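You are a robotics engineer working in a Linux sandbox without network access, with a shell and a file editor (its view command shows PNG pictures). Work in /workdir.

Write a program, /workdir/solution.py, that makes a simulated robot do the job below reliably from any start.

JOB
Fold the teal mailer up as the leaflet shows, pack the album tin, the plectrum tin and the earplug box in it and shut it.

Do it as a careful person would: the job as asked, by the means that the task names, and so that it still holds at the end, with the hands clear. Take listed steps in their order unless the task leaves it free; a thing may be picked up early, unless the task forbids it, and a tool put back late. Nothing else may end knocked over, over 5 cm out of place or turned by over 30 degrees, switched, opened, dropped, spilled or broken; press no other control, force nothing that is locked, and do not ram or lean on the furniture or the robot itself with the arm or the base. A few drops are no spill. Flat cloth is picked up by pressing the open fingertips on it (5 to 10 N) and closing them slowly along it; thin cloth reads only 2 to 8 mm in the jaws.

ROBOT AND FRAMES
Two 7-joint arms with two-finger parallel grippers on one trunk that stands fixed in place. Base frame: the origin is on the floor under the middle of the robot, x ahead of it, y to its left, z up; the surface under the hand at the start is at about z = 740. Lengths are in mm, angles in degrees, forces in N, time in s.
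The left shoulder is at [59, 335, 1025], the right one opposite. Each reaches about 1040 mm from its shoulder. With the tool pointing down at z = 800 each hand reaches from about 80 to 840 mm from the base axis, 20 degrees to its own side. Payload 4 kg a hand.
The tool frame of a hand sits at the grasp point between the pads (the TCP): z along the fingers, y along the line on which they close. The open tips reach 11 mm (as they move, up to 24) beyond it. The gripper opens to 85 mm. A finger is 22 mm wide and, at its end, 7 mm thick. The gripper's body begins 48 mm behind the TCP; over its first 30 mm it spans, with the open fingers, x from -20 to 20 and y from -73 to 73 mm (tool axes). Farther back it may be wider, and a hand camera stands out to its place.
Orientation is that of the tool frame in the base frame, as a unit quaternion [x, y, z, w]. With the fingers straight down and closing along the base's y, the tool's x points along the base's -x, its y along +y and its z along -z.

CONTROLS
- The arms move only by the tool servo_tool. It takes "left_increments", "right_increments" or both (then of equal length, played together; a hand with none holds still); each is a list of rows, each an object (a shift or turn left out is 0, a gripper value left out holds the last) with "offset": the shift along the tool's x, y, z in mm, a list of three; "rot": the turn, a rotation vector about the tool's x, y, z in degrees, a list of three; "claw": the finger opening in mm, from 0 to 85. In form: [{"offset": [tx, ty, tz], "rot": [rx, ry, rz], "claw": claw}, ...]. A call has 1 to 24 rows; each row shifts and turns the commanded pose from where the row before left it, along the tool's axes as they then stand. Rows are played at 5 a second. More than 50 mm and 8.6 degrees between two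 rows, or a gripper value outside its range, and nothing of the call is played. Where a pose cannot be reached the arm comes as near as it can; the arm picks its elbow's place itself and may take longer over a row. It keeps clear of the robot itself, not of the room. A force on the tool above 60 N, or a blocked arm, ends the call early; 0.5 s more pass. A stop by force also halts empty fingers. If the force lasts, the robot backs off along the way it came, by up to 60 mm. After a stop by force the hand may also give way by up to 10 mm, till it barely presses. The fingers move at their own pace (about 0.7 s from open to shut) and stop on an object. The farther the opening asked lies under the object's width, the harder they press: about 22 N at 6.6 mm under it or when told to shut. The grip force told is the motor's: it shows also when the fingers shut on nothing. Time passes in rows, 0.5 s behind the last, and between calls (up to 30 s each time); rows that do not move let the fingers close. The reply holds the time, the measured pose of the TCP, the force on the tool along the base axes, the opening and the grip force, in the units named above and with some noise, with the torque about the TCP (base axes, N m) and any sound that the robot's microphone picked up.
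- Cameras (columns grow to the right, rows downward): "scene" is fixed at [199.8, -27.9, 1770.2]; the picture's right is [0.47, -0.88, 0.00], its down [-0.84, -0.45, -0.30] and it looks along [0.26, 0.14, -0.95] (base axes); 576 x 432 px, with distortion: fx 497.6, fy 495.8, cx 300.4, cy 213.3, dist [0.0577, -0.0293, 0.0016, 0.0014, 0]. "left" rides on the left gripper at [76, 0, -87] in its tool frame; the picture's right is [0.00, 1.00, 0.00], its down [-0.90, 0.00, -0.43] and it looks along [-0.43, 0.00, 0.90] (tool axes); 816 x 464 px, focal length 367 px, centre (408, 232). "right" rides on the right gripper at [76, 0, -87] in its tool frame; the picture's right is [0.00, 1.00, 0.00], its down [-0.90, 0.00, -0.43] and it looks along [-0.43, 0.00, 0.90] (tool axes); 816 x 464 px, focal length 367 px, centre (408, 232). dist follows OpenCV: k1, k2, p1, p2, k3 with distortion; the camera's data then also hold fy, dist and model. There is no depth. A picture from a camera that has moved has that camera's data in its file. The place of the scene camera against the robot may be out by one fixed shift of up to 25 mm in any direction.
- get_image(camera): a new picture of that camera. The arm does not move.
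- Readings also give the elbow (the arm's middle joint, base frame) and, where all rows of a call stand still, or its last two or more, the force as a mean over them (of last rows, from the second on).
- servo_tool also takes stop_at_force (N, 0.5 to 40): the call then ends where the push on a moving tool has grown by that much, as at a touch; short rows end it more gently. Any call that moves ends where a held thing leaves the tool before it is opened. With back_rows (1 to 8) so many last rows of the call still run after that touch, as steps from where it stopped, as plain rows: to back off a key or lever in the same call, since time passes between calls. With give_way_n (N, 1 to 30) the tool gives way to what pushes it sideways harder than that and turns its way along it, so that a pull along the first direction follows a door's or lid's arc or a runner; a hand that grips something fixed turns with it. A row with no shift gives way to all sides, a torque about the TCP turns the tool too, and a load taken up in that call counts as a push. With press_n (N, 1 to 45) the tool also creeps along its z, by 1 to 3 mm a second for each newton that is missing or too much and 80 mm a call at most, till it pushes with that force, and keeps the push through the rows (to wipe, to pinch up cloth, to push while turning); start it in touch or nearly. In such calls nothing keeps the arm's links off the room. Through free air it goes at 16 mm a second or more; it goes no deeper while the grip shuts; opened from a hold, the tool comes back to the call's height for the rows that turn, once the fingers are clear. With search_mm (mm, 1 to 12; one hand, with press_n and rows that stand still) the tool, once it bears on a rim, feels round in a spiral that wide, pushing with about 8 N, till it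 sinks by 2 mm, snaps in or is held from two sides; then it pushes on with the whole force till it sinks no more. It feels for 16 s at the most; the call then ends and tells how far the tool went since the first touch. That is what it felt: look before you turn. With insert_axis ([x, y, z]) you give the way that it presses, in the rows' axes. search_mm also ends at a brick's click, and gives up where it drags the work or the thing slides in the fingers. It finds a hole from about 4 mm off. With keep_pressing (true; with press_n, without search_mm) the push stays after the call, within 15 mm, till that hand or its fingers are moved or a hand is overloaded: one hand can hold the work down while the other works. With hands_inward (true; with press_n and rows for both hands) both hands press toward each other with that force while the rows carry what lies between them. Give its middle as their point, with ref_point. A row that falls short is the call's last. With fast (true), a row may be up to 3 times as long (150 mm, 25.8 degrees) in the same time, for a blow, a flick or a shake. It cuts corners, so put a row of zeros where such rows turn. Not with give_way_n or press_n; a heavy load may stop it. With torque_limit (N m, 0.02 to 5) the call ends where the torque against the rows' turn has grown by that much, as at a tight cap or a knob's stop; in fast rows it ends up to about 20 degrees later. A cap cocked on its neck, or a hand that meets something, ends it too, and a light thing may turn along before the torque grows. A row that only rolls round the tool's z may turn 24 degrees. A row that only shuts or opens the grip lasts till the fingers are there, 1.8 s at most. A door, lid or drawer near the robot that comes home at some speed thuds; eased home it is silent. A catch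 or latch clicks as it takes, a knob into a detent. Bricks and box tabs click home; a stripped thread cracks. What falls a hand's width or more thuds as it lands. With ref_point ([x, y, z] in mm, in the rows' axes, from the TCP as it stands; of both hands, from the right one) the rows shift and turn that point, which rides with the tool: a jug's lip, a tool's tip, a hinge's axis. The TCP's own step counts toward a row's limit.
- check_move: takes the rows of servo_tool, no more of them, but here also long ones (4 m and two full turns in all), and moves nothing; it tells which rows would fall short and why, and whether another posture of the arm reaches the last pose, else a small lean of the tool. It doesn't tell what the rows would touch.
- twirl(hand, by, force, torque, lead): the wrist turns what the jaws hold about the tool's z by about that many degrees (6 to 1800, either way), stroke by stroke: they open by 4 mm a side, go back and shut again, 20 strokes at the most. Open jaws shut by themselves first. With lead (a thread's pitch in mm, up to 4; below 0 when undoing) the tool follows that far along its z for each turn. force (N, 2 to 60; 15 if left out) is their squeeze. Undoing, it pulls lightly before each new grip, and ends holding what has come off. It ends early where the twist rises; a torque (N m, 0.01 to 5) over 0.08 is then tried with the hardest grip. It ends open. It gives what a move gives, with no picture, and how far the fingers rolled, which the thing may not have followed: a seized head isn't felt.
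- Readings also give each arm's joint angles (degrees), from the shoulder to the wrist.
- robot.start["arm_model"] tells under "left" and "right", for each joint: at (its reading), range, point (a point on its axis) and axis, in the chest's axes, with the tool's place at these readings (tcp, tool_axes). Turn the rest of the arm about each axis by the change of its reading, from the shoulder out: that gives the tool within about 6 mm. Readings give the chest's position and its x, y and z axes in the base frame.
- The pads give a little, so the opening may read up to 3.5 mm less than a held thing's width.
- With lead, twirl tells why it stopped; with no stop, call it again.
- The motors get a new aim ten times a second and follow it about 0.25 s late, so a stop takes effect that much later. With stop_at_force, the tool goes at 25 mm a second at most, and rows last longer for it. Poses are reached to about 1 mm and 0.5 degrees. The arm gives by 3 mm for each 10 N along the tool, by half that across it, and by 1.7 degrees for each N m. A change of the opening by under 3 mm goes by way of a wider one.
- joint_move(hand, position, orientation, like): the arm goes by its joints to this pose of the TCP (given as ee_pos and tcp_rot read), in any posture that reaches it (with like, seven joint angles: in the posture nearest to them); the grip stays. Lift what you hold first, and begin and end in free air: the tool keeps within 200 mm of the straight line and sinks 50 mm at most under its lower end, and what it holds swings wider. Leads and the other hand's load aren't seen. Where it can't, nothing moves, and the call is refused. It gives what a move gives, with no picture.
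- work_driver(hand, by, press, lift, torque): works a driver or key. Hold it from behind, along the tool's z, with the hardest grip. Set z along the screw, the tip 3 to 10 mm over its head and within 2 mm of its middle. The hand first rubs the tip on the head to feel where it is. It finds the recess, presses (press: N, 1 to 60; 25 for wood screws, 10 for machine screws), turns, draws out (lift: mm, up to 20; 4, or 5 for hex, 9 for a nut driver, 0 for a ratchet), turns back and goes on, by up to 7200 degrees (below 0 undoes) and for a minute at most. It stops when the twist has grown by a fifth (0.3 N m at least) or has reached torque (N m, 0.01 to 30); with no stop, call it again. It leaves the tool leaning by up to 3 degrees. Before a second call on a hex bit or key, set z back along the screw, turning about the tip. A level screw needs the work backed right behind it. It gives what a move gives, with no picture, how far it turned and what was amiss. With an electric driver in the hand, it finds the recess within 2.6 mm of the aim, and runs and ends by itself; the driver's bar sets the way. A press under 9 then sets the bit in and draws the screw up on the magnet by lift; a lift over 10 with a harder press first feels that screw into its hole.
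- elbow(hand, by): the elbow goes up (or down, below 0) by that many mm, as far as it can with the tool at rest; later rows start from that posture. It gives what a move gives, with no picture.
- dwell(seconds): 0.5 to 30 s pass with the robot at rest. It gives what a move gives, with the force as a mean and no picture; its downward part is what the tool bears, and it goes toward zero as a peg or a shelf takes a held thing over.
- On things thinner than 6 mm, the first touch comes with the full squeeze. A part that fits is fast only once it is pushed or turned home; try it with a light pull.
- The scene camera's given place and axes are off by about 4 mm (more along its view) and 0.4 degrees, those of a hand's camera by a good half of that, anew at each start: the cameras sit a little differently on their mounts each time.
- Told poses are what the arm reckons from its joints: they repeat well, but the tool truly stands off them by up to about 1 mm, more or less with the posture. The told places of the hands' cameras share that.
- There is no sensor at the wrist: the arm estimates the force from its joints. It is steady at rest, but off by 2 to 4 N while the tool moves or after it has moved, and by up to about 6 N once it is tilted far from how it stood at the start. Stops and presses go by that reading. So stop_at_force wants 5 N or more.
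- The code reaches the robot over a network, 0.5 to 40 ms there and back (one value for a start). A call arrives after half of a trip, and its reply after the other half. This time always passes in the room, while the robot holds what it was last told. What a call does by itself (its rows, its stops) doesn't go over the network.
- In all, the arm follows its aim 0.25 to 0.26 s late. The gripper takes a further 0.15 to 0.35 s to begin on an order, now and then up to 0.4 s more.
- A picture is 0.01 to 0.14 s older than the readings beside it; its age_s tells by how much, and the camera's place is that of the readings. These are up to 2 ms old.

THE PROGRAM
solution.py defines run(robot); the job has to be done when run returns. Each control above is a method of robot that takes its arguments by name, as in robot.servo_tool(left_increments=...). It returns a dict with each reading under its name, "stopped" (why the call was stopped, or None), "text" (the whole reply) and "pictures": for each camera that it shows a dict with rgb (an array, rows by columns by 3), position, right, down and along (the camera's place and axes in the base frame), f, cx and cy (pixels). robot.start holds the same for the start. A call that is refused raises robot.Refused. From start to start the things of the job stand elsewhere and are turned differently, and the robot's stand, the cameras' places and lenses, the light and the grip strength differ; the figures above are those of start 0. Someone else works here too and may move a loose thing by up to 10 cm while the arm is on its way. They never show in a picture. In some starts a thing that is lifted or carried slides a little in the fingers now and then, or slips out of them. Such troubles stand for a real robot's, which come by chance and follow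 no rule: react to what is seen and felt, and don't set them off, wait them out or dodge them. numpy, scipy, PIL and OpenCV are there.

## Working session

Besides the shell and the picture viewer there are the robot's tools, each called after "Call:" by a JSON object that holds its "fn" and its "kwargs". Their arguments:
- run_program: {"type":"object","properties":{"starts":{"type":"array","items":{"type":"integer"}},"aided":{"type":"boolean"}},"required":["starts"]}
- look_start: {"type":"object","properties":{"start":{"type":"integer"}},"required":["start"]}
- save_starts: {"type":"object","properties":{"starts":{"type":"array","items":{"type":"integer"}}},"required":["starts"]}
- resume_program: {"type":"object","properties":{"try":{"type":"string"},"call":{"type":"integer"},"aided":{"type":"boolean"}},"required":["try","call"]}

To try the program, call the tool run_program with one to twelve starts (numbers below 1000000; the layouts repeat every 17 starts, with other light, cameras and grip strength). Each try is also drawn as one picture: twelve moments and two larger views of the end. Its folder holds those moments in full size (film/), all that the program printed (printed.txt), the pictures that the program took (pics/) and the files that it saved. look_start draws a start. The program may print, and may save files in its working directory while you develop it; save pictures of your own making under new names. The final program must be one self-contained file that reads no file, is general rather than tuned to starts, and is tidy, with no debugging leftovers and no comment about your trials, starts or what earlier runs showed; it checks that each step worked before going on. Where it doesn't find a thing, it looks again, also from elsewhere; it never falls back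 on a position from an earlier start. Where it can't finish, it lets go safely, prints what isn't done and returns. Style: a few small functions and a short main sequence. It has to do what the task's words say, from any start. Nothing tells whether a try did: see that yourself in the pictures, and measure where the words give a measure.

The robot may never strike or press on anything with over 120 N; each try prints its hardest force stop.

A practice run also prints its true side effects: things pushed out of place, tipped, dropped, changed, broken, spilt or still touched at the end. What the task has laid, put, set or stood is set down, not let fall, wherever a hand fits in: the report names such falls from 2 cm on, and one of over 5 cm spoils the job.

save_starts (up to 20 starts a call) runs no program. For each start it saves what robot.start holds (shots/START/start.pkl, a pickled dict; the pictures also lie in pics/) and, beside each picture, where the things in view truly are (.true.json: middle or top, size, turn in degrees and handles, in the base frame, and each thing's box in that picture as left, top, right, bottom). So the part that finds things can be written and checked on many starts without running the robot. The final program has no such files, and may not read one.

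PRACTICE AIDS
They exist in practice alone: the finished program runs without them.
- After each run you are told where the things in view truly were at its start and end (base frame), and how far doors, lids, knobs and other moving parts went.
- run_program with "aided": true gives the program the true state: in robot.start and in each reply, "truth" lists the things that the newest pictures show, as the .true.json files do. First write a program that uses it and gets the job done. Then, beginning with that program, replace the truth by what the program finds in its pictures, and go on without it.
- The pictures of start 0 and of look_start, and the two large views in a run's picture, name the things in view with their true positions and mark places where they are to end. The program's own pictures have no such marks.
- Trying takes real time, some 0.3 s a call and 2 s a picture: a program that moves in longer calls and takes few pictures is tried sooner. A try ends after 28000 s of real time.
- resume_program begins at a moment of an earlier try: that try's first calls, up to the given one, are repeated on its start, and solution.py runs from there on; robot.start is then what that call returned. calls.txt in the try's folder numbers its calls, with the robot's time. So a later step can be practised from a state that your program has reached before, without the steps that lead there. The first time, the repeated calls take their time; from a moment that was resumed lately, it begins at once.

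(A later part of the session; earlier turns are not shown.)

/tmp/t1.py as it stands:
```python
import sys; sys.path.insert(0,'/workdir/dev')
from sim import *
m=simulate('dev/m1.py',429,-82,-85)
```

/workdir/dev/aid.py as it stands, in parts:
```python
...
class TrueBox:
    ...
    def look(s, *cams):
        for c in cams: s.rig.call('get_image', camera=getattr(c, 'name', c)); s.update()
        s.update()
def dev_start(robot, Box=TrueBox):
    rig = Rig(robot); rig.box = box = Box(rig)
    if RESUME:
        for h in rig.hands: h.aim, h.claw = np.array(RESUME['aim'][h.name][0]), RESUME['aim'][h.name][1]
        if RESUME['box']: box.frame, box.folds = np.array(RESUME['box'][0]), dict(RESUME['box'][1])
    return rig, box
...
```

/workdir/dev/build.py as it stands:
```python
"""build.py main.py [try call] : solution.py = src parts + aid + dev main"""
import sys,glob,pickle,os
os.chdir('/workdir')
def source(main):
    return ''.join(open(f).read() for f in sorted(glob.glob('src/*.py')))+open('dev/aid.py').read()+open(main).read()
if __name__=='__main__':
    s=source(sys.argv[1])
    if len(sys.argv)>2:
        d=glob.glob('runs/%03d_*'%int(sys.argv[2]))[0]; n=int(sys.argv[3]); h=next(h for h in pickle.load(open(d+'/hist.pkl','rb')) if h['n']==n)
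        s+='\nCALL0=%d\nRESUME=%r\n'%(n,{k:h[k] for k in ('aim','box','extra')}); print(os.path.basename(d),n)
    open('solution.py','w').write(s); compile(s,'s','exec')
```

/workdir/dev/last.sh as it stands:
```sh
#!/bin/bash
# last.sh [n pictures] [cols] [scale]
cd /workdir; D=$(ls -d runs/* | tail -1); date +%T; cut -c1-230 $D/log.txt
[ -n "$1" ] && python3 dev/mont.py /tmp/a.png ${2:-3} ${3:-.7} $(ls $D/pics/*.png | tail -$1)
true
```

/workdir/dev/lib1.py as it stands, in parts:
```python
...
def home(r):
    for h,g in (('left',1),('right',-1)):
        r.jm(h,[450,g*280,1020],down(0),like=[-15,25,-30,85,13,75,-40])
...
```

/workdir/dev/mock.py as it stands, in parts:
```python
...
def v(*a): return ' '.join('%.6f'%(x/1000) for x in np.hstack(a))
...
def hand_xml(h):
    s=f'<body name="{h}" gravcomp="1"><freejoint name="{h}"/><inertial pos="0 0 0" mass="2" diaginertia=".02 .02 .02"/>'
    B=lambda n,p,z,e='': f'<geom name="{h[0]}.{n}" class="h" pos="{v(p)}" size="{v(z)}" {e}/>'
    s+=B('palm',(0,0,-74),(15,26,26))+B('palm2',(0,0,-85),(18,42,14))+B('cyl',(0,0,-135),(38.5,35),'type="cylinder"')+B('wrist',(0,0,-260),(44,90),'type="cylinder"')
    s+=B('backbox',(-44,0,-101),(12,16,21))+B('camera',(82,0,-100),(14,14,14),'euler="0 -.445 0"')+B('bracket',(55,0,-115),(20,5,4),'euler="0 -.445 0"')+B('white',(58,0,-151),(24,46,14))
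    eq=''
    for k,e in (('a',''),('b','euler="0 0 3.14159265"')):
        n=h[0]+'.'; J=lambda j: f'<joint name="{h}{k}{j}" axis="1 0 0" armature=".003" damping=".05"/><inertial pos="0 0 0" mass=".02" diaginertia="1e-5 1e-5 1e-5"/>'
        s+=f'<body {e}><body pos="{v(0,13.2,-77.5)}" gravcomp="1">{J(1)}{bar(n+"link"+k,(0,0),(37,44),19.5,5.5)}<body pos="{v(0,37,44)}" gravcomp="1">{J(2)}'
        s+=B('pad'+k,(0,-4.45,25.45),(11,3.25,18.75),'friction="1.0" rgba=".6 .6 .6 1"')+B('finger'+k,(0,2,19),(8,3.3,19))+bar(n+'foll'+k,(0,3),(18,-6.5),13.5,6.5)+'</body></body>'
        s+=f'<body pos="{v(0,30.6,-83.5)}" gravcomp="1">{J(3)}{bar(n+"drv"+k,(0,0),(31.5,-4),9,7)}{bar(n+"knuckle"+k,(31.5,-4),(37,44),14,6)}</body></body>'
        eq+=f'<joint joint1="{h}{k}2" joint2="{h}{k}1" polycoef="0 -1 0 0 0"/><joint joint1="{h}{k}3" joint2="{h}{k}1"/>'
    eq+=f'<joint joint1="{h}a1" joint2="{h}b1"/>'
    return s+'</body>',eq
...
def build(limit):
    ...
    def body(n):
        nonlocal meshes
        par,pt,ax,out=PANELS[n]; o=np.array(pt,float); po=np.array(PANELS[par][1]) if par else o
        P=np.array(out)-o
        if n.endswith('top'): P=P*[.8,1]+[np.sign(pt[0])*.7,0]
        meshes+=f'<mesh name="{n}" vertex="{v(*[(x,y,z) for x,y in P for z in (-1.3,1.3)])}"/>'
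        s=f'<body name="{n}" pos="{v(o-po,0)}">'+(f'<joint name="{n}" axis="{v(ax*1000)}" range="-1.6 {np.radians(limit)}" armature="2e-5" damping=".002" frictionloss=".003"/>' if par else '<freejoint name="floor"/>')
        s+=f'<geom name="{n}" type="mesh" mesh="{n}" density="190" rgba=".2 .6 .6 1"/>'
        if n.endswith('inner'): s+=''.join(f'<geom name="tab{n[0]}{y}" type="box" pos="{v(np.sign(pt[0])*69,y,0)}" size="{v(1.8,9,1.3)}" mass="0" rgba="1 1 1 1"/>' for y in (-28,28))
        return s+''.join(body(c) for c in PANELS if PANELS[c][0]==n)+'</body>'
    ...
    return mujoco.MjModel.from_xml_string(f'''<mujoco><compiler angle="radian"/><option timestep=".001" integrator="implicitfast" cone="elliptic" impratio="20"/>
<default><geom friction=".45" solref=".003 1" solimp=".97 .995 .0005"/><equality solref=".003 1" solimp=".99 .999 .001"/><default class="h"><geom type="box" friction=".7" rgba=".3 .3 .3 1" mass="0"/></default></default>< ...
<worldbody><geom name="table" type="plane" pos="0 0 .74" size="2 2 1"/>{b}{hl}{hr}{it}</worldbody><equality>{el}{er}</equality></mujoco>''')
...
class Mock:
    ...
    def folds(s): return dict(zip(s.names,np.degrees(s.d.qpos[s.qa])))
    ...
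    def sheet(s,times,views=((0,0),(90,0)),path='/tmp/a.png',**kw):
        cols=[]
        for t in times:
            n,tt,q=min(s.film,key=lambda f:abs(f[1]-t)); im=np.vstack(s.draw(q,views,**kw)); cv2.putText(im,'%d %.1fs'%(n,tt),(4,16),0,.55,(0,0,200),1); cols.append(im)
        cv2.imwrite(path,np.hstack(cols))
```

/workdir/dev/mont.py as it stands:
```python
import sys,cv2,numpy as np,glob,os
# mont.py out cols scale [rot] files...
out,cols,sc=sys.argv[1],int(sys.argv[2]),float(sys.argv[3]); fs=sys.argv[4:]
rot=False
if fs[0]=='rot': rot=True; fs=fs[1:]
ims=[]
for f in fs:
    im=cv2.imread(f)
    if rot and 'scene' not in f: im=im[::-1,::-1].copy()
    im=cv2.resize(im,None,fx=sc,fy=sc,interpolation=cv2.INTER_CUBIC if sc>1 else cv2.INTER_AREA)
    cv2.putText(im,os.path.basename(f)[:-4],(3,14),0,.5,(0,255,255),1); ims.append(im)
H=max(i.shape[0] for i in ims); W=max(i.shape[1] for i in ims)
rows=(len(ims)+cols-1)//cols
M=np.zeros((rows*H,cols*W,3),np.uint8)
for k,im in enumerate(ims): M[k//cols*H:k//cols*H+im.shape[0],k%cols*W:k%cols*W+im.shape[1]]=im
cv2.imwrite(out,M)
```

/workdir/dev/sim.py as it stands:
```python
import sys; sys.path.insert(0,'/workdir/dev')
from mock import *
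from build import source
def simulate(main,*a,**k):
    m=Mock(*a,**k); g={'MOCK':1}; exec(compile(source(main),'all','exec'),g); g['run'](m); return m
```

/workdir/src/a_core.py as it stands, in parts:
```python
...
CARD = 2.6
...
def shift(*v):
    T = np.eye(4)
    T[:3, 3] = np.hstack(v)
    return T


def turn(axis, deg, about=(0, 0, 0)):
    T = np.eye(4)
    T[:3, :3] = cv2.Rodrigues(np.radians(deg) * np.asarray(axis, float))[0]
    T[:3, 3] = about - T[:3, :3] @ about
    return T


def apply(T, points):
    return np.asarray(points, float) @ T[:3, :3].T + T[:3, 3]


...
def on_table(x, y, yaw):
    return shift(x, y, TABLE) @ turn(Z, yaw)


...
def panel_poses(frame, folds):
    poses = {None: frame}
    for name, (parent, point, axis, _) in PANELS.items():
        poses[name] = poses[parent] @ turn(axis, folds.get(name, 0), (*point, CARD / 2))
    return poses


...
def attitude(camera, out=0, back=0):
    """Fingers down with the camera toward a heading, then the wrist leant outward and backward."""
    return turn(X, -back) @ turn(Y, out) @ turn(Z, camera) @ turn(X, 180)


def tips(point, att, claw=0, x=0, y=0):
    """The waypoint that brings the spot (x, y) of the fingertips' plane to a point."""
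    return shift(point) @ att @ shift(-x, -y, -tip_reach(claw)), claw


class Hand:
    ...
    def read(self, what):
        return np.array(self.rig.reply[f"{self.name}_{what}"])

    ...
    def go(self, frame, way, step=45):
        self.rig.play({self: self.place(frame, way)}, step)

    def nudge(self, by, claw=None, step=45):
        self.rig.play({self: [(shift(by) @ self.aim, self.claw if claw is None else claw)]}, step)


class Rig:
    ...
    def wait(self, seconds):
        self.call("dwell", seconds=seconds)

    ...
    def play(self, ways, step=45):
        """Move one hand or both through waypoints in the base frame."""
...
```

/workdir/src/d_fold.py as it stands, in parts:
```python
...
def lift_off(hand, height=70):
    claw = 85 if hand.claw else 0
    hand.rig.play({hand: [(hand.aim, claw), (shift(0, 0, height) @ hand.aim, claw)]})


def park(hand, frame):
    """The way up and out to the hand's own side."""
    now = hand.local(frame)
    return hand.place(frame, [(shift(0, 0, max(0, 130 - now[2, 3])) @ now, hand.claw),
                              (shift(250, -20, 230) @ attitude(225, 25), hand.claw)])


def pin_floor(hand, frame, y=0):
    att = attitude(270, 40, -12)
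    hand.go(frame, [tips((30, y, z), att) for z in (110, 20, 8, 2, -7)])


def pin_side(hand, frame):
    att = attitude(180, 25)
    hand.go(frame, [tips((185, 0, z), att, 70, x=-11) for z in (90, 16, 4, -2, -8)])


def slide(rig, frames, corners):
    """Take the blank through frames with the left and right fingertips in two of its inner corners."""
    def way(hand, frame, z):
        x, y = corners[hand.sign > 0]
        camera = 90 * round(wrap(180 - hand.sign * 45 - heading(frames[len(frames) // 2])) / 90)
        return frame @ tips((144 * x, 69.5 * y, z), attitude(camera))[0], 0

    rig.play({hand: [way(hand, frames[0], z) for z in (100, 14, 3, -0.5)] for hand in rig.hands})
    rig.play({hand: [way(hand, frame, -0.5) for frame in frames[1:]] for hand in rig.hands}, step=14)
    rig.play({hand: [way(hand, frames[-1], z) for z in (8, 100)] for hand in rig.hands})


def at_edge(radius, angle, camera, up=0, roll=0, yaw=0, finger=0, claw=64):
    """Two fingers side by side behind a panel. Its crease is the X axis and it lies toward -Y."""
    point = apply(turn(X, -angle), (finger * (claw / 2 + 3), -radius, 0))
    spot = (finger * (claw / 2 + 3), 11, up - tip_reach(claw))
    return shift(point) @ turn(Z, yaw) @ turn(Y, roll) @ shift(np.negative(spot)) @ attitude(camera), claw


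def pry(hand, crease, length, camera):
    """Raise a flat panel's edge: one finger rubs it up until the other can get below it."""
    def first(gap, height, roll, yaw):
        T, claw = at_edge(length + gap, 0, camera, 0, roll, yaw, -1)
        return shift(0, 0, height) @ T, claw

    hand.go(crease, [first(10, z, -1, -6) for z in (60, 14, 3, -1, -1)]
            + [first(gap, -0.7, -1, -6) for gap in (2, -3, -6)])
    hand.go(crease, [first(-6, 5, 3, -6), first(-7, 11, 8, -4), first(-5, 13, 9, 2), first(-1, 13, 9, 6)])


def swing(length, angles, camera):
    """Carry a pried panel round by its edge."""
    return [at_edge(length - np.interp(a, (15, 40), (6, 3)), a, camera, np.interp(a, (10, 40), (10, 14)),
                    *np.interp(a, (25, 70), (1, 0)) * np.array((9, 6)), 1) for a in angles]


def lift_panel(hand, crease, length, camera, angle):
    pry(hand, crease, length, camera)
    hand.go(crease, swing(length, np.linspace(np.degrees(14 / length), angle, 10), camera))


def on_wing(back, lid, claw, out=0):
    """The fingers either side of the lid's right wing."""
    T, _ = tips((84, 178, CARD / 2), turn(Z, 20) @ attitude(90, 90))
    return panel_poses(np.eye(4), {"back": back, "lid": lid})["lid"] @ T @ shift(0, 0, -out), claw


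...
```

```bash
cd /workdir
python3 - <<'E'
s=open('src/d_fold.py').read()
a=s.index("def pin_side"); b=s.index("def slide")
s=s[:a]+'''def pin_side(hand, frame, x=185, height=CARD):
    att = attitude(180, 42)
    hand.go(frame, [tips((x, 0, height + z), att, 60, x=-11) for z in (70, 13, 2, -5, -13)])


'''+s[b:]
s=s.replace("finger=0, claw=64","finger=0, claw=54")
s=s.replace("""    hand.go(crease, [first(10, z, -1, -6) for z in (60, 14, 3, -1, -1)]
            + [first(gap, -0.7, -1, -6) for gap in (2, -3, -6)])
    hand.go(crease, [first(-6, 5, 3, -6), first(-7, 11, 8, -4), first(-5, 13, 9, 2), first(-1, 13, 9, 6)])""",
"""    hand.go(crease, [first(10, z, -1, -7) for z in (60, 14, 3, -1, -1)]
            + [first(gap, -0.7, -1, -7) for gap in (2, -3, -6)])
    hand.go(crease, [first(-6, 5, 3.5, -7), first(-7, 11, 9, -5), first(-5, 13, 10.5, 2), first(-1, 13, 10.5, 7)])""")
s=s.replace("np.array((9, 6))","np.array((10.5, 7))")
a=s.index("def on_wing"); 
s=s[:a]+'''def on_wing(back, lid, claw, out=0, tilt=0):
    """The fingers either side of the lid's right wing."""
    T, _ = tips((84, 178, CARD / 2), turn(Z, 20) @ attitude(90, 90))
    wing = panel_poses(np.eye(4), {"back": back, "lid": lid, "right wing": tilt})["right wing"]
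    return wing @ T @ shift(0, 0, -out), claw


def raise_back(rig, box, goal):
    hand, holder = rig.right, rig.left
    crease = box.frame @ turn(Z, 180) @ shift(0, -54, 0)
    hand.go(crease, [(shift(0, 0, 100) @ at_edge(250, 0, 270)[0], 54)])
    pin_floor(holder, box.frame, -20)
    lift_panel(hand, crease, 239.5, 270, 90)
    hand.go(crease, swing(245, (75, 60, 45), 270) + swing(285, (48,), 270))
    hand.go(box.frame, [(shift(230, 150, 200) @ attitude(130, 45), 70)])
    box.look(hand)
    back, lid = box.folds["back"], box.folds["lid"]
    hand.go(box.frame, [on_wing(back, lid, 70, out, 14) for out in (80, 0)] + [on_wing(back, lid, 0, 0, 14)] * 3)
    hand.go(box.frame, [on_wing(b, np.interp(b, (back, 80), (lid, 0)), 0) for b in (*np.linspace(back + 12, 95, 8), 85, 75, 65, 55, 45)])
    lift_off(holder)
    box.frame = goal
    hand.go(goal, [on_wing(45, 0, 0)], step=14)
    pin_side(holder, box.frame)
    box.look(holder)
    hand.go(box.frame, [on_wing(b, np.interp(b, (80, 150), (0, -58)), 0) for b in np.linspace(50, 150, 14)])
    rig.wait(6)
    hand.go(box.frame, [on_wing(b, np.interp(b, (88, 150), (-28, -58)), 0) for b in np.linspace(140, 88, 7)])
    hand.go(box.frame, [on_wing(88, -28, 50), on_wing(88, -28, 50, 90)])
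    lift_off(holder)


def raise_front(rig, box):
    hand, holder = rig.right, rig.left
    crease = box.frame @ shift(0, -54, 0)

    def push(*angles, claw=54):
        return [at_edge(56, a, 270, claw=claw) for a in angles]

    hand.go(crease, [(shift(0, 0, 100) @ at_edge(80, 0, 270)[0], 54)])
    pin_floor(holder, box.frame, 12)
    lift_panel(hand, crease, 70, 270, 70)
    hand.go(crease, swing(75, (50, 30), 270) + [at_edge(78, 10, 270)])
    lift_off(holder)
    pin_side(holder, box.frame)
    hand.go(crease, push(25, 40, 55, 70, 85, 100, 115, 128, 138, 146, 158))
    rig.wait(6)
    hand.go(crease, push(158, 120, 100, 80, 60, claw=70) + [at_edge(120, 55, 270, claw=70)])
    lift_off(holder)


def fold_ear(hand, frame, end):
    """Fold an ear in and set its wall upright again. end is -1 for the front ear, 1 for the back one."""
    att, level = attitude(180, 60), attitude(180, 76)

    def behind(angle, gap=0):
        c, s = np.cos(np.radians(angle)), np.sin(np.radians(angle))
        offset = gap + 1.3 + max(5.5 * abs(s) + 6.5 * abs(c), 10 * abs(c))
        return np.array((80 + 36 * c + offset * s, end * (56 - 36 * s + offset * c), 17))

    start = behind(0, 26)
    hand.go(frame, [tips(start + (50, 0, 30), att), tips(start, att)] + [tips(behind(a), att) for a in np.linspace(0, 152, 13)])
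    hand.rig.wait(4)
    hand.go(frame, [tips(behind(a), att) for a in (125, 100, 80)] + [tips((115, end * 30, 25), att)]
            + [tips((x, end * y, 45), level) for x, y in ((115, 88), (66, 88), (66, 72), (66, 63), (66, 57))])
    hand.rig.wait(1.5)
    hand.go(frame, [tips((x, end * 85, 45), level) for x in (66, 165)])


def astride(rolled):
    """One fingertip outside the upright outer wall, the other on the inner wall, rolled over by so much."""
    top = min(90, 0.8 * rolled)
    pose = panel_poses(np.eye(4), {"right wall": 90, "right top": top, "right inner": rolled - top})["right inner"]
    upper = apply(pose, (161.2 + np.interp(rolled, (60, 80), (20, 16)), -10, 0))
    lean = np.interp(rolled, (60, 130), (62, 40))
    claw = (85 - upper[0]) / np.cos(np.radians(lean))
    return tips(upper - np.interp(rolled, (90, 120), (0, 5)) * Z, attitude(270, lean), claw, y=claw / 2)


def raise_side(hand, frame):
    """Stand the outer wall up and break the two creases above it."""
    crease = frame @ turn(Z, 90 * hand.sign) @ shift(0, -83.3, 0)
    ridge = crease @ shift(0, 0, 76)
    lift_panel(hand, crease, 149.5, 90, 88)
    hand.go(ridge, [at_edge(58, a, 90) for a in np.linspace(105, 190, 8)])
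    hand.rig.wait(2)
    hand.go(ridge, [at_edge(r, a, 90, claw=62) for r, a in ((58, 190), (58, 160), (58, 130), (58, 100), (100, 70), (170, 35))])


def roll_side(hand, frame):
    """Roll the inner wall over. The hand rises while the tabs ride along the floor, then presses them home."""
    def over_wall(claw, z, lean=0):
        return tips((85 - max(claw, 9.5) / 2, -10, z), attitude(270, lean), claw)

    T, claw = astride(60)
    hand.go(frame, [(shift(130, 0, -10) @ T, claw)])
    hand.go(frame, [(shift(60, 0, -8) @ T, claw), (T, claw)], step=20)
    hand.go(frame, [astride(a) for a in (70, 85, 100, 115, 130)]
            + [over_wall(32, 33, 20), over_wall(32, 23), over_wall(25, 28), over_wall(17, 32), over_wall(6, 33), over_wall(6, 33)], step=8)
    hand.go(frame, [over_wall(6, 10)], step=6)
'''
open('src/d_fold.py','w').write(s)
s=open('dev/mock.py').read()
s=s.replace("np.sign(pt[0])*69,y,0)}\" size=\"{v(1.8,9,1.3)}","np.sign(pt[0])*69.3,y,0)}\" size=\"{v(3,9,1.3)}")
open('dev/mock.py','w').write(s)
E
cat > dev/m1.py <<'E'
def main(robot):
    rig, box = dev_start(robot); R, L = rig.right, rig.left
    slide(rig, [box.frame, on_table(380, -50, -90)], ((-1,1),(1,-1)))
    rig.play({L: park(L, box.frame)})
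    R.go(box.frame, [(shift(0,100,250)@attitude(c), 54) for c in (200, 90)])
    box.look(R, L)
    raise_back(rig, box, on_table(460, -20, -90))
    rig.play({h: park(h, box.frame) for h in rig.hands})
    box.look(R, L)
    raise_front(rig, box)
    for hand in (R, L):
        rig.play({h: park(h, box.frame) for h in rig.hands})
        box.look(L, R)
        pin_floor(L, box.frame) if hand is R else pin_side(R, box.frame, 80, 74)
        for end in (-1, 1): fold_ear(hand, box.frame, end)
        rig.play({hand: park(hand, box.frame)})
        box.look(hand)
        raise_side(hand, box.frame)
        box.look(hand)
        roll_side(hand, box.frame)
        hand.nudge(0*Z, 30); lift_off(hand, 110); lift_off(hand.other, 110)
    rig.play({h: park(h, box.frame) for h in rig.hands})
    box.look(L, R, 'scene')
E
python3 /tmp/t1.py | cut -c1-210 | sed -E 's/ e \[[^]]*\] w [-0-9.]+//g' | grep -E "=|\{|click|Trace|Err"
```

```text
11 22s pry R [-1.0 307.8 7.7] BOX [391.0 -52.7 -89.0 0.0] lid=3 flap=3
12 24s lift_panel R [0.3 65.9 222.5] back=69 lid=29 flap=5
13 26s raise_back R [0.2 255.8 198.3] back=26 lid=9 flap=-0
16 30s raise_back R [83.1 158.8 66.1] Rwing=14 {r.linka>right wing 0}
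17 34s raise_back R [83.3 137.9 92.1] back=45 lid=6 Rwing=-0
18 35s lift_off L [-30.1 -18.5 63.0] BOX [389.5 -52.9 -89.4 0.6] back=42 lid=8
19 37s raise_back R [82.2 146.0 88.7] BOX [456.5 -20.2 -90.6 1.1] back=39 lid=5
20 41s pin_side L [-177.0 1.5 9.7] Linner=2
22 44s raise_back R [84.8 -2.5 95.0] BOX [452.6 -20.1 -91.7 1.0] back=140 lid=-48 Rbe=-5 Lbe=-5 Lwall=-3
24 52s raise_back R [81.7 90.4 117.7] BOX [450.9 -19.7 -92.2 1.0] back=79 lid=-19 Rbe=-0 Rwing=-2 Lbe=-0
25 53s raise_back R [168.8 109.2 145.7] BOX [450.9 -19.9 -92.2 0.0] lid=-24 Rwing=1 Lwall=-0
26 54s lift_off L [-181.7 2.2 72.9] Linner=0
33 66s pry R [0.7 -137.8 7.4] front=11
34 68s lift_panel R [-1.3 -92.7 50.4] BOX [452.2 -19.9 -91.6 0.0] front=68
35 69s raise_front R [-2.1 -143.2 13.5] front=30
38 77s raise_front R [-1.4 -20.6 31.5] BOX [453.6 -19.8 -91.2 0.0] front=147 Rfe=-12 Lfe=-12
40 85s raise_front R [-2.9 -137.2 98.3] front=86 Rfe=-1 Lfe=-1
46 96s fold_ear R [62.3 -63.2 18.5] BOX [468.4 -9.6 -81.5 0.5] front=100 Rfe=21 Rwall=-2 {r.knucklea>right front ear 9}
47 100s fold_ear BOX [471.0 -10.2 -79.2 0.6] {r.knucklea>right front ear 7}
48 103s fold_ear R [54.1 -90.8 45.0] BOX [472.6 -11.2 -77.4 0.1] front=86 Rfe=6 Rwall=-0 {r.knucklea>right front ear 7} {r.folla>right front ear 1}
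51 110s fold_ear R [65.4 6.3 19.0] BOX [470.3 -10.9 -78.7 0.0] front=71 Rfe=80 {r.knuckleb>right front ear 19} {r.follb>right front ear 10}
52 114s fold_ear BOX [468.9 -11.5 -80.4 0.0] {r.follb>right front ear 6}
53 117s fold_ear R [90.2 17.1 45.0] BOX [469.9 -3.4 -75.0 0.1] front=86 Rfe=43 Rbe=12 {r.follb>right front ear 2}
59 127s pry R [247.1 1.0 8.0] Rtop=5 Rinner=5
60 129s lift_panel R [99.7 -2.4 132.4] BOX [472.1 -4.2 -74.9 0.0] Rinner=4
65 139s roll_side R [203.2 -9.4 55.9] BOX [473.1 -4.6 -75.6 0.1] {!lim right j7 171}
66 141s roll_side R [73.1 -10.0 65.9] {!lim right j7 169}
70 148s lift_off R [80.1 -9.8 133.4] BOX [473.9 -4.6 -76.3 0.0] {r.linkb>right front ear 0}
76 159s fold_ear L [-98.5 -72.1 17.0] BOX [508.3 -55.2 -87.5 0.0] front=85 {!lim left j4 137} {l.follb>left front ear 1}
77 163s fold_ear {l.follb>left front ear 0}
78 166s fold_ear L [-103.0 -104.2 45.0] BOX [509.5 -54.4 -88.6 0.0] {l.follb>left front ear 0} {!lim left j4 137}
91 194s raise_side L [-46.3 0.7 65.9] {!near l.camera r.camera -16}
92 196s raise_side {!near l.camera r.camera -8}
93 198s raise_side L [-242.6 0.6 173.5] {!near l.camera r.camera -16}
97 207s roll_side L [-80.2 -10.0 33.0] {!near l.follb r.pada 27} {!near l.knuckleb r.pada 19}
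98 208s roll_side L [-80.2 -10.0 10.0] {!near l.knuckleb r.pada 24}
99 209s main L [-80.2 -10.0 10.7] {!near l.knuckleb r.pada 22}
100 210s lift_off L [-80.2 -10.0 133.4] {!near l.knuckleb r.pada 17} {!near l.follb r.pada 16} {!near l.knuckleb r.camera 17}
101 211s lift_off R [14.8 -15.6 184.3] BOX [507.3 -64.3 -88.5 0.0] {!near l.knuckleb r.camera 17} {!near l.knuckleb r.pada 19}
102 214s main L [-246.4 -17.6 220.3] R [244.6 -19.1 220.3] {!near l.knuckleb r.pada 20}
```

```bash
cd /workdir; cat > /tmp/m.py <<'E'
def main(robot):
    rig, box = dev_start(robot); R, L = rig.right, rig.left
    rig.play({h: park(h, box.frame) for h in rig.hands})
    pin_floor(L, box.frame)
    fold_ear(R, box.frame, -1)
E
cat > /tmp/m_b.py <<'E'
def main(robot):
    rig, box = dev_start(robot); R, L = rig.right, rig.left
    rig.play({h: park(h, box.frame) for h in rig.hands})
    pin_floor(L, box.frame)
    crease = box.frame @ turn(Z, 90) @ shift(0, -83.3, 0)
    pry(R, crease, 149.5, 90)
    for a in np.linspace(5.4,88,10)[:4]: R.go(crease, swing(149.5,(a,),90))
E
cat > /tmp/t2.py <<'E'
import sys; sys.path.insert(0,'/workdir/dev')
from sim import *
m=simulate('/tmp/m_b.py',460,-50,-90,{'front':82,'back':85,'lid':-30,'right front ear':79,'right back ear':78})
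m=simulate('/tmp/m.py',460,-50,-90,{'front':86,'back':85,'lid':-30})
t=[f[1] for f in m.film if f[0]==3][-1]
m.sheet([t-3.2,t-2.6,t-2.0,t-1.4],views=((0,89),(90,0)),scale=1.8,centre=(90,-40,50))
E
python3 /tmp/t2.py | cut -c1-200
```

```text
1 2s main L [-245.5 -20.0 220.3] e [-0.0 -0.0 0.0] w 85.0 R [245.5 -20.0 220.3] e [0.0 -0.0 0.0] w 85.0 BOX [460.0 -50.0 -90.0 0.0] front=82 back=82 lid=-31 Rfe=79 Rbe=78
2 6s pin_floor L [-31.6 0.3 7.2] e [-1.6 0.6 13.9] w -4.4
3 9s pry R [248.0 -0.6 0.6] e [6.5 0.2 0.8] w 53.9
4 10s pry R [247.2 1.1 8.0] e [7.2 2.0 0.4] w 54.3 BOX [461.1 -49.2 -89.9 0.1] Rtop=5 Rinner=5
5 11s main R [247.0 0.6 9.4] e [4.9 2.7 0.2] w 54.5
6 12s main R [241.6 -3.2 31.5] e [3.4 2.1 0.3] w 54.4 Rwall=5 Rtop=10 Rinner=10
7 12s main R [233.6 -10.7 52.3] e [2.1 0.9 0.2] w 54.2 BOX [463.0 -48.5 -87.9 0.1] Rwall=11 Rtop=12
8 13s main R [220.7 -13.7 70.8] e [0.0 0.0 -0.0] w 54.0 Rwall=0 Rtop=5 Rinner=3
1 2s main L [-245.5 -20.0 220.3] e [-0.0 -0.0 0.0] w 85.0 R [245.5 -20.0 220.3] e [0.0 -0.0 0.0] w 85.0 BOX [460.0 -50.0 -90.0 0.0] front=86 back=82 lid=-31
2 6s pin_floor L [-31.6 0.3 7.2] e [-1.6 0.6 13.9] w -4.4
3 10s fold_ear R [62.3 -63.2 18.6] e [8.1 -9.4 1.5] w -2.0 BOX [474.0 -40.5 -80.3 0.5] front=100 Rfe=21 Rwall=-2 {r.knucklea>right front ear 8}
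4 14s fold_ear BOX [476.6 -41.0 -78.1 0.7] {r.knucklea>right front ear 7}
5 17s fold_ear R [54.1 -90.8 45.0] e [0.0 0.0 -0.0] w -0.3 BOX [478.3 -41.9 -76.2 0.1] front=86 Rfe=6 Rwall=-0 {r.knucklea>right front ear 6} {r.folla>right front ear 1}
7 20s fold_ear R [143.4 -141.3 45.0] e [0.0 -0.0 0.0] w -0.3
```

View /tmp/a.png

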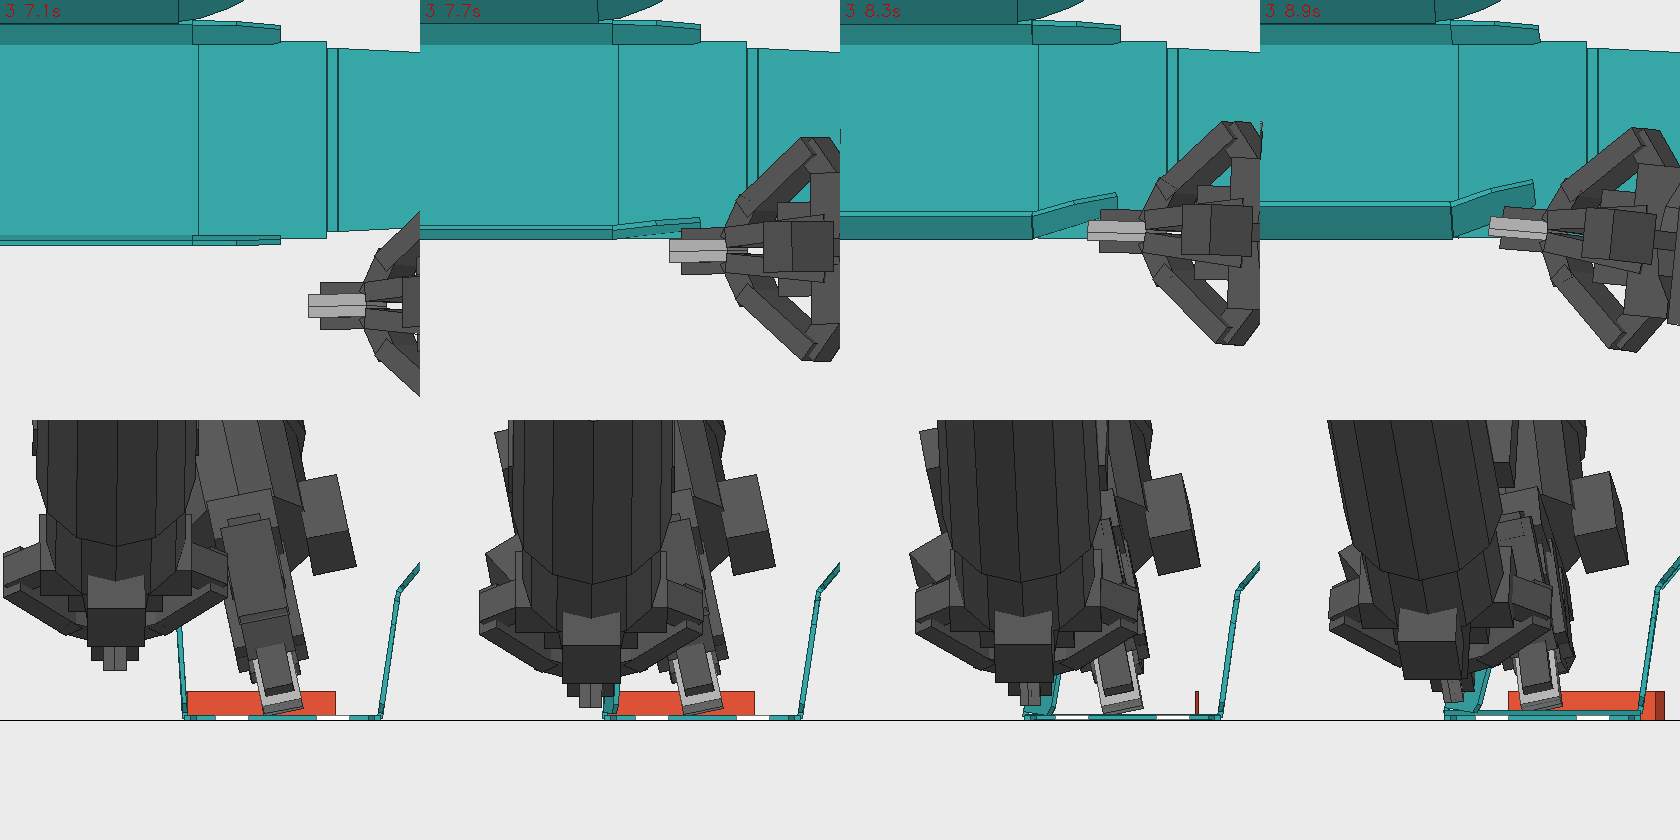

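```bash
cd /workdir; python3 - <<'E'
s=open('src/d_fold.py').read()
a=s.index("    att, level = attitude(180, 60)"); b=s.index("def astride")
s=s[:a]+'''    def behind(angle, gap=0):
        c, s = np.cos(np.radians(angle)), np.sin(np.radians(angle))
        offset = gap + 1.3 + max(5.5 * abs(s) + 6.5 * abs(c), 10 * abs(c))
        att = turn(Z, end * np.interp(angle, (30, 90), (22, 0))) @ attitude(180, 60)
        return tips((80 + 38 * c + offset * s, end * (55 - 38 * s + offset * c), 15.5), att)

    def outside(x, y):
        return tips((x, end * y, 45), attitude(180, 76))

    start, _ = behind(0, 26)
    hand.go(frame, [(shift(50, 0, 30) @ start, 0), (start, 0)] + [behind(a) for a in np.linspace(0, 152, 13)])
    hand.rig.wait(4)
    hand.go(frame, [behind(a) for a in (125, 100)] + [behind(90, 30), outside(122, 88)] + [outside(66, y) for y in (88, 72, 63, 57)])
    hand.rig.wait(1.5)
    hand.go(frame, [outside(66, 85), outside(165, 85)])


'''+s[b:]
s=s.replace('''def pin_side(hand, frame, x=185, height=CARD):
    att = attitude(180, 42)
    hand.go(frame, [tips((x, 0, height + z), att, 60, x=-11) for z in (70, 13, 2, -5, -13)])''','''def pin_side(hand, frame, x=185, height=CARD):
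    att = attitude(180, 58)
    hand.go(frame, [tips((x, 0, height + z), att, 60, x=-11) for z in (70, 13, 2, -6, -15)])''')
open('src/d_fold.py','w').write(s)
s=open('dev/mock.py').read()
s=s.replace("""        s+=f'<geom name="{n}" type="mesh" mesh="{n}" density""","""        s+=f'<geom name="{n}" '+('type="box" size=".0833 .054 .0013"' if n=='floor' else f'type="mesh" mesh="{n}"')+f' density""")
s=s.replace('friction="1.0" rgba','rgba').replace('<geom friction=".45"','<geom friction=".42"')
open('dev/mock.py','w').write(s)
E
cat > dev/mk.sh <<'E'
#!/bin/bash
cd /workdir; python3 $1 | cut -c1-250 | sed -E 's/ e \[[^]]*\] w [-0-9.]+//g' | grep -E "=|\{|click|Trace|Err|File|Fail|^ |^#"
E
chmod +x dev/mk.sh; dev/mk.sh /tmp/t1.py | tail -n +13
```

```text
26 54s lift_off L [-185.4 2.4 71.2] Linner=0
33 65s pry R [0.7 -137.8 7.4] front=11 {!near l.camera r.knucklea 0}
34 68s lift_panel R [-0.1 -91.3 49.9] front=69
35 69s raise_front R [-0.4 -142.3 13.5] front=30
38 77s raise_front R [-0.3 -20.4 31.3] BOX [451.5 -19.3 -92.0 0.0] front=147 Rfe=-12 Lfe=-12
40 85s raise_front R [-1.4 -136.3 98.3] front=86 Rfe=-1 Lfe=-1
46 97s fold_ear R [53.6 -27.3 15.9] front=80 Rfe=147 {!lim right j4 138} {!IK right 10}
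48 103s fold_ear R [65.8 -65.6 45.3] BOX [453.0 -18.8 -91.3 0.0] front=92 Rfe=84
50 106s fold_ear R [163.5 -89.0 45.0] front=86
51 111s fold_ear R [53.7 25.4 16.0] Rbe=142
53 117s fold_ear R [66.7 65.6 45.4] BOX [451.1 -19.1 -92.3 0.0] back=92 Rbe=81
55 120s fold_ear R [163.6 88.1 45.0] back=78
59 127s pry R [247.2 0.9 8.0] Rtop=5 Rinner=5
60 130s lift_panel R [100.5 0.1 132.9] Rfe=87 Rbe=84 Rwall=74 Rtop=18 Rinner=12
61 132s raise_side R [37.6 -0.0 67.3] Rfe=89 Rbe=88 Rwall=88 Rtop=74 Rinner=33
63 136s raise_side R [233.8 -0.0 173.5] Rfe=84 Rbe=81 Rwall=46 Rtop=37 Rinner=13
66 141s roll_side R [74.7 -10.0 66.2] Rfe=89 Rbe=88 Rwall=87 Rtop=47 Rinner=18
67 145s roll_side R [80.2 -10.0 29.9] Rwall=90 Rtop=90 Rinner=90 click 
75 154s pin_side R [73.6 -0.0 82.6] Rbe=90
76 160s fold_ear L [-53.8 -27.5 15.9] front=82 Lfe=148 {!lim left j4 138}
78 166s fold_ear L [-66.6 -66.3 45.1] BOX [452.8 -19.4 -93.6 0.0] front=91 Lfe=84
81 173s fold_ear L [-55.0 23.8 16.0] front=90 back=82 Lbe=141
82 177s fold_ear {l.knucklea>left front ear 0}
83 180s fold_ear L [-68.7 66.3 45.2] BOX [449.5 -20.0 -92.1 0.0] back=91 Rwing=-1 Lbe=80 {r.folla>right wing 1}
84 181s fold_ear BOX [448.4 -20.1 -91.5 0.0] {r.folla>right wing 0}
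85 183s fold_ear L [-164.9 90.2 45.0] back=88 Rwing=1 {r.folla>right wing 0}
88 189s pry L [-248.1 -1.4 0.6] back=86
89 190s pry L [-247.3 1.0 7.9] Ltop=5 Linner=5
90 193s lift_panel L [-100.8 0.2 132.9] back=84 Lfe=88 Lbe=86 Lwall=74 Ltop=18 Linner=12
91 195s raise_side L [-37.9 0.1 67.3] Lbe=89 Lwall=87 Ltop=74 Linner=34
93 199s raise_side L [-234.2 0.3 173.5] Lfe=85 Lbe=80 Lwall=46 Ltop=37 Linner=13
96 204s roll_side L [-74.7 -10.0 66.2] Lfe=89 Lbe=89 Lwall=87 Ltop=47 Linner=18
97 208s roll_side L [-79.1 -10.0 31.1] BOX [448.7 -20.1 -91.4 2.4] Lwall=89 Ltop=90 Linner=91 click 
98 209s roll_side L [-80.1 -10.1 14.7] BOX [448.7 -20.0 -91.4 0.0] back=83
101 212s lift_off R [78.3 0.5 182.6] BOX [449.6 -21.3 -92.0 0.0] back=80
102 214s main L [-245.9 -23.5 220.3] R [245.1 -18.5 220.3] front=88
```

```bash
cd /workdir; sed -i 's/attitude(270, 40, -12)/attitude(270, 40, -6)/; s/(30, 90), (22, 0)/(30, 90), (15, 0)/; s/pin_floor(holder, box.frame, 12)/pin_floor(holder, box.frame, 5)/; s/shift(50, 0, 30) @ start/shift(40, 0, 20) @ start/' src/d_fold.py; sed -i 's/on_table(460, -20, -90)/on_table(480, 0, -90)/' dev/m1.py; dev/mk.sh /tmp/t1.py | grep "{"; python3 dev/build.py dev/m1.py
```

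```text
16 30s raise_back R [83.2 158.5 66.6] Rwing=14 {r.linka>right wing 0}
32 65s pry R [-1.5 -138.7 0.6] {!near l.camera r.knucklea 0}
46 97s fold_ear R [53.6 -27.3 15.9] front=80 Rfe=147 {!lim right j4 141}
82 177s fold_ear {l.knucklea>left front ear 0}
83 179s fold_ear L [-68.7 66.3 45.2] BOX [469.3 -0.0 -92.1 0.0] back=91 Rwing=-1 Lbe=80 {r.folla>right wing 1}
84 181s fold_ear BOX [468.2 -0.1 -91.5 0.0] {r.folla>right wing 0}
85 182s fold_ear L [-164.9 90.2 45.0] back=88 Rwing=1 {r.folla>right wing 0}
```

Call:
{"fn": "run_program", "kwargs": {"starts": [1], "aided": true}}

```text
start 1: the program ran to its end; ended at 245 s after 105 calls; force stops 0; side effects: none; picture: runs/029_start1/film.png
truly, at the start (base frame, mm): teal mailer middle [429.0, -82.0, 741.0], turned -85.0 degrees; album tin middle [444.0, 276.0, 748.0], turned -146.0 degrees; teal mailer inside top [433.0, -81.0, 743.0], turned -85.0 degrees; plectrum tin middle [640.0, 145.0, 748.0], turned -165.0 degrees; earplug box middle [663.0, -289.0, 748.0], turned 156.0 degrees; teal mailer left inner wall middle [413.0, 114.0, 741.0], turned to 0.0 degrees (shut 90.0, open 0.0); teal mailer left wall top middle [416.0, 76.0, 741.0], turned to 0.0 degrees (shut 90.0, open 0.0); teal mailer left back ear middle [508.0, 29.0, 741.0], turned to 0.0 degrees (shut 90.0, open 0.0); teal mailer left outer wall middle [419.0, 37.0, 741.0], turned to -0.0 degrees (shut 90.0, open 0.0); teal mailer left lid wing middle [597.0, 31.0, 741.0], turned to 0.0 degrees (shut 90.0, open 0.0); teal mailer right back ear middle [526.0, -178.0, 741.0], turned to 0.0 degrees (shut 90.0, open 0.0); teal mailer right wall top middle [443.0, -239.0, 741.0], turned to 0.0 degrees (shut 90.0,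 open 0.0); teal mailer right outer wall middle [440.0, -200.0, 741.0], turned to -0.0 degrees (shut 90.0, open 0.0); teal mailer right inner wall middle [446.0, -277.0, 741.0], turned to 0.0 degrees (shut 90.0, open 0.0); teal mailer right lid wing middle [614.0, -164.0, 741.0], turned to 0.0 degrees (shut 90.0, open 0.0); teal mailer back wall middle [519.0, -74.0, 741.0], turned to -0.0 degrees (shut 90.0, open 0.0)
truly, at the end (base frame, mm): teal mailer middle [482.0, -4.0, 741.0], turned -90.0 degrees; album tin middle [472.0, 274.0, 748.0], turned -160.0 degrees; teal mailer inside top [486.0, -4.0, 743.0], turned -90.0 degrees; plectrum tin middle [640.0, 145.0, 748.0], turned -165.0 degrees; earplug box middle [663.0, -289.0, 748.0], turned 156.0 degrees; teal mailer right wall top middle [482.0, -134.0, 799.0], turned to 33.2 degrees (shut 90.0, open 0.0); teal mailer right inner wall middle [482.0, -104.0, 819.0], turned to 68.9 degrees (shut 90.0, open 0.0); teal mailer left lid wing middle [582.0, 94.0, 852.0], turned to 0.0 degrees (shut 90.0, open 0.0); teal mailer right lid wing middle [582.0, -102.0, 852.0], turned to -1.5 degrees (shut 90.0, open 0.0); teal mailer left inner wall middle [482.0, 192.0, 745.0], turned to 2.2 degrees (shut 90.0, open 0.0); teal mailer left wall top middle [482.0, 154.0, 742.0], turned to 3.3 degrees (shut 90.0, open 0.0); teal mailer right outer wall middle [482.0, -111.0, 769.0], turned to 49.5 degrees (shut 90.0, open 0.0); teal mailer left front ear middle [450.0, 78.0, 777.0], turned to 83.6 degrees (shut 90.0, open 0.0); teal mailer right front ear middle [450.0, -86.0, 777.0], turned to 85.5 degrees (shut 90.0, open 0.0); teal mailer left back ear middle [520.0, 80.0, 780.0], turned to 78.7 degrees (shut 90.0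, open 0.0); teal mailer right back ear middle [520.0, -88.0, 780.0], turned to 81.5 degrees (shut 90.0, open 0.0)
truly, parts that move: teal mailer left inner wall turns from 90 (shut) to 0 (open) degrees: 0 at the start, 0 to 2.2 on the way, 2.2 at the end; teal mailer left wall top turns from 90 (shut) to 0 (open) degrees: 0 at the start, -0.9 to 3.3 on the way, 3.3 at the end; teal mailer left back ear turns from 90 (shut) to 0 (open) degrees: 0 at the start, -17.7 to 138 on the way, 78.7 at the end; teal mailer left outer wall turns from 90 (shut) to 0 (open) degrees: -0 at the start, -1.2 to 0.7 on the way, 0 at the end; teal mailer left lid wing turns from 90 (shut) to 0 (open) degrees: 0 at the start, 0 to 0 on the way, 0 at the end; teal mailer right back ear turns from 90 (shut) to 0 (open) degrees: 0 at the start, -17.7 to 141.5 on the way, 81.5 at the end; teal mailer right wall top turns from 90 (shut) to 0 (open) degrees: 0 at the start, -0.1 to 61.5 on the way, 33.2 at the end; teal mailer right outer wall turns from 90 (shut) to 0 (open) degrees: -0 at the start, -0 to 90.4 on the way, 49.5 at the end
```

```bash
cd /workdir; dev/last.sh 3 3 .8 | sed -E 's/ e \[[^]]*\] w [-0-9.]+//g' | grep -E "=|click|stop|Trace|BOX|:" | cut -c1-170
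```

```text
16:13:05
1 4s slide L [-144.0 69.8 -0.1] F [-0.7 2.7 2.0] R [144.1 -70.1 -0.2] F [-0.6 0.9 4.2] BOX [429.5 -81.6 -85.1 0.0]
2 6s slide L [-140.9 61.8 -0.0] F [1.2 2.1 3.0] R [141.4 -90.9 0.1] F [1.1 -2.5 2.2] BOX [394.4 -49.4 -87.6 0.0]
3 7s slide L [-140.4 63.2 100.6] F [-1.0 0.8 -0.4] R [141.0 -89.9 100.1] F [-1.5 -0.2 2.1] BOX [392.9 -49.2 -87.4 0.0]
11 22s pry R [-1.2 308.3 11.0] F [-0.5 13.1 2.7] BOX [392.0 -50.1 -88.0 0.0] flap=3 lid=4
12 26s lift_panel R [-1.5 66.0 222.3] F [0.5 0.2 2.9] flap=5 back=65 lid=34
13 28s raise_back R [-2.3 256.1 197.5] F [-0.4 -1.6 3.5] flap=1 back=25 lid=14
16 34s raise_back R [82.9 165.0 55.9] F [-2.6 2.2 4.8] Rwing=14 lid=2
17 38s raise_back R [83.3 142.8 87.6] F [-0.7 0.3 7.6] Rwing=0 back=43
18 40s lift_off L [-29.9 -15.4 63.5] F [0.9 1.4 0.3] BOX [388.2 -49.8 -88.6 1.0] lid=6 back=39
19 42s raise_back R [82.5 147.6 89.0] F [-1.4 -1.9 3.7] BOX [474.8 0.3 -90.7 1.0] Rwing=-2 back=37
22 50s raise_back R [83.7 -4.0 100.2] F [0.3 3.9 24.1] BOX [472.6 -0.7 -91.7 0.0] Rbe=-4 Lbe=-4 lid=-46
23 56s raise_back Rbe=-18 Lbe=-18 lid=-51
24 59s raise_back R [83.0 85.7 119.3] F [-0.4 0.5 8.6] Rbe=-5 lid=-26 Lbe=-5 back=86
30 70s raise_front R [-0.1 -145.8 100.0] F [0.3 0.5 1.6] back=78
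33 77s pry R [-0.5 -138.2 6.7] F [-0.4 -6.5 2.5] BOX [475.9 -1.6 -90.8 0.0] front=8 back=76
34 79s lift_panel R [-3.5 -95.8 50.1] F [-0.4 -4.9 4.7] BOX [477.7 -1.9 -90.1 0.0] front=66
35 81s raise_front R [-5.0 -146.6 14.2] F [-0.9 -2.1 2.2] front=30
36 82s lift_off L [-29.6 3.3 63.0] F [0.8 1.5 -2.5] BOX [476.0 -1.1 -90.0 0.0]
38 89s raise_front R [-5.0 -25.5 33.3] F [0.5 -11.4 22.7] BOX [482.7 -1.0 -88.4 0.0] front=142 Lfe=-6 Rfe=-6
39 96s raise_front front=148 Lfe=-27 Rfe=-27
40 98s raise_front R [-9.7 -144.1 97.9] F [-0.2 -0.7 0.7] Lfe=-9 front=86 Rfe=-9
46 112s fold_ear R [49.8 -28.1 15.6] F [0.1 -1.8 7.2] Rfe=149 front=82
47 116s fold_ear BOX [483.2 -1.8 -88.5 0.0] front=80
48 118s fold_ear R [61.4 -66.1 46.0] F [-0.1 -6.2 10.7] BOX [486.1 -2.0 -86.6 0.0] Rfe=86 front=93 back=74
50 122s fold_ear R [159.4 -95.1 45.3] F [-1.9 -1.5 6.9] front=87
51 126s fold_ear R [50.4 22.7 15.6] F [0.7 -1.8 5.4] Rbe=142 Rfe=88 back=80
52 131s fold_ear back=78
53 133s fold_ear R [63.6 65.5 47.2] F [1.1 5.9 9.2] BOX [482.2 -3.8 -89.7 0.0] Rbe=81 back=93 Rfe=86
55 137s fold_ear R [158.9 89.3 45.5] F [-2.2 -0.6 7.7] back=78
59 144s pry R [246.6 1.4 7.3] F [12.0 -1.5 2.2] Rinner=5 Rtop=4
60 147s lift_panel R [99.9 0.6 132.0] F [1.5 -0.8 2.5] Rinner=8 front=85 Rtop=16 Rwall=78 Rbe=86
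61 149s raise_side R [36.7 0.2 66.8] F [-0.4 -0.5 4.4] Rinner=48 Rtop=61 Rwall=89 Rfe=89 Rbe=91
63 154s raise_side R [232.9 0.2 173.9] F [1.6 -0.7 3.0] Rfe=86 Rbe=82 Rinner=24
65 157s roll_side R [202.2 -10.2 56.3] F [-1.1 -0.9 6.8] Rtop=32 Rwall=48
66 160s roll_side R [72.6 -9.8 65.9] F [-0.2 -1.4 4.4] Rtop=37 Rwall=89 Rfe=89 Rinner=28 Rbe=89 back=75
67 164s roll_side R [80.2 -10.1 30.3] F [0.5 -2.1 -4.9] Rinner=123 Rtop=57
69 167s main R [77.8 -8.5 27.4] F [-2.6 -0.1 5.2] Rinner=119 Rtop=44
70 169s lift_off R [78.6 -10.1 133.4] F [-1.8 1.8 0.3] Rinner=69 Rtop=33 Rfe=86 Rbe=81 Rwall=51
71 170s lift_off L [-31.6 1.3 102.0] F [1.2 0.5 -1.5] BOX [481.7 -2.6 -89.7 0.0]
75 176s pin_side R [69.8 0.0 85.8] F [-4.2 -2.3 46.4] Rinner=82 Rbe=89
76 180s fold_ear L [-51.7 -27.4 16.0] F [-0.6 2.7 -0.2] Lfe=146 Rbe=93 front=82
77 185s fold_ear Rbe=95
78 188s fold_ear L [-64.6 -65.8 45.4] F [1.5 -3.9 -0.6] BOX [487.0 -4.5 -92.6 0.0] Lfe=84 Rbe=99 Rfe=88 front=92 back=78
79 190s fold_ear Rtop=35 Rbe=101
80 192s fold_ear L [-161.9 -96.4 45.1] F [3.7 1.7 -0.7] Rbe=104 Rfe=86 front=87
81 196s fold_ear L [-53.2 22.2 15.7] F [0.0 0.0 -2.4] Lbe=138 Lfe=86 Rbe=108 back=80
83 203s fold_ear L [-69.3 65.9 45.7] F [0.9 9.7 -1.0] BOX [481.2 -4.7 -89.2 0.0] Rinner=84 Lbe=79 Rbe=88 back=93 Lfe=84
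84 205s fold_ear Rfe=88
86 209s main L [-241.5 -15.5 208.6] F [1.2 0.2 -1.6] Rfe=90
89 214s pry L [-246.2 -0.4 8.8] F [-10.6 2.6 4.3] BOX [482.1 -4.9 -89.9 0.0] Rfe=92
95 228s roll_side L [-203.0 -8.4 56.2] F [1.9 -0.0 -0.3] Linner=2 Ltop=3
96 230s roll_side L [-73.0 -9.3 66.6] F [1.7 2.3 -1.3] Lfe=85 Rfe=94
97 234s roll_side L [-79.4 -8.0 33.5] F [0.7 1.4 -0.2] Lfe=88
99 237s main L [-78.5 -7.9 15.0] F [0.0 1.3 -1.6] Lfe=84
101 243s lift_off R [78.5 -0.4 182.6] F [-4.4 -0.8 7.2] BOX [481.9 -4.0 -90.0 0.0] Rinner=69 back=78 Rbe=82
102 245s main L [-243.6 -19.5 220.5] F [-0.1 0.1 0.3] R [245.8 -18.2 219.6] F [-1.9 -2.0 3.1] Rfe=86
```

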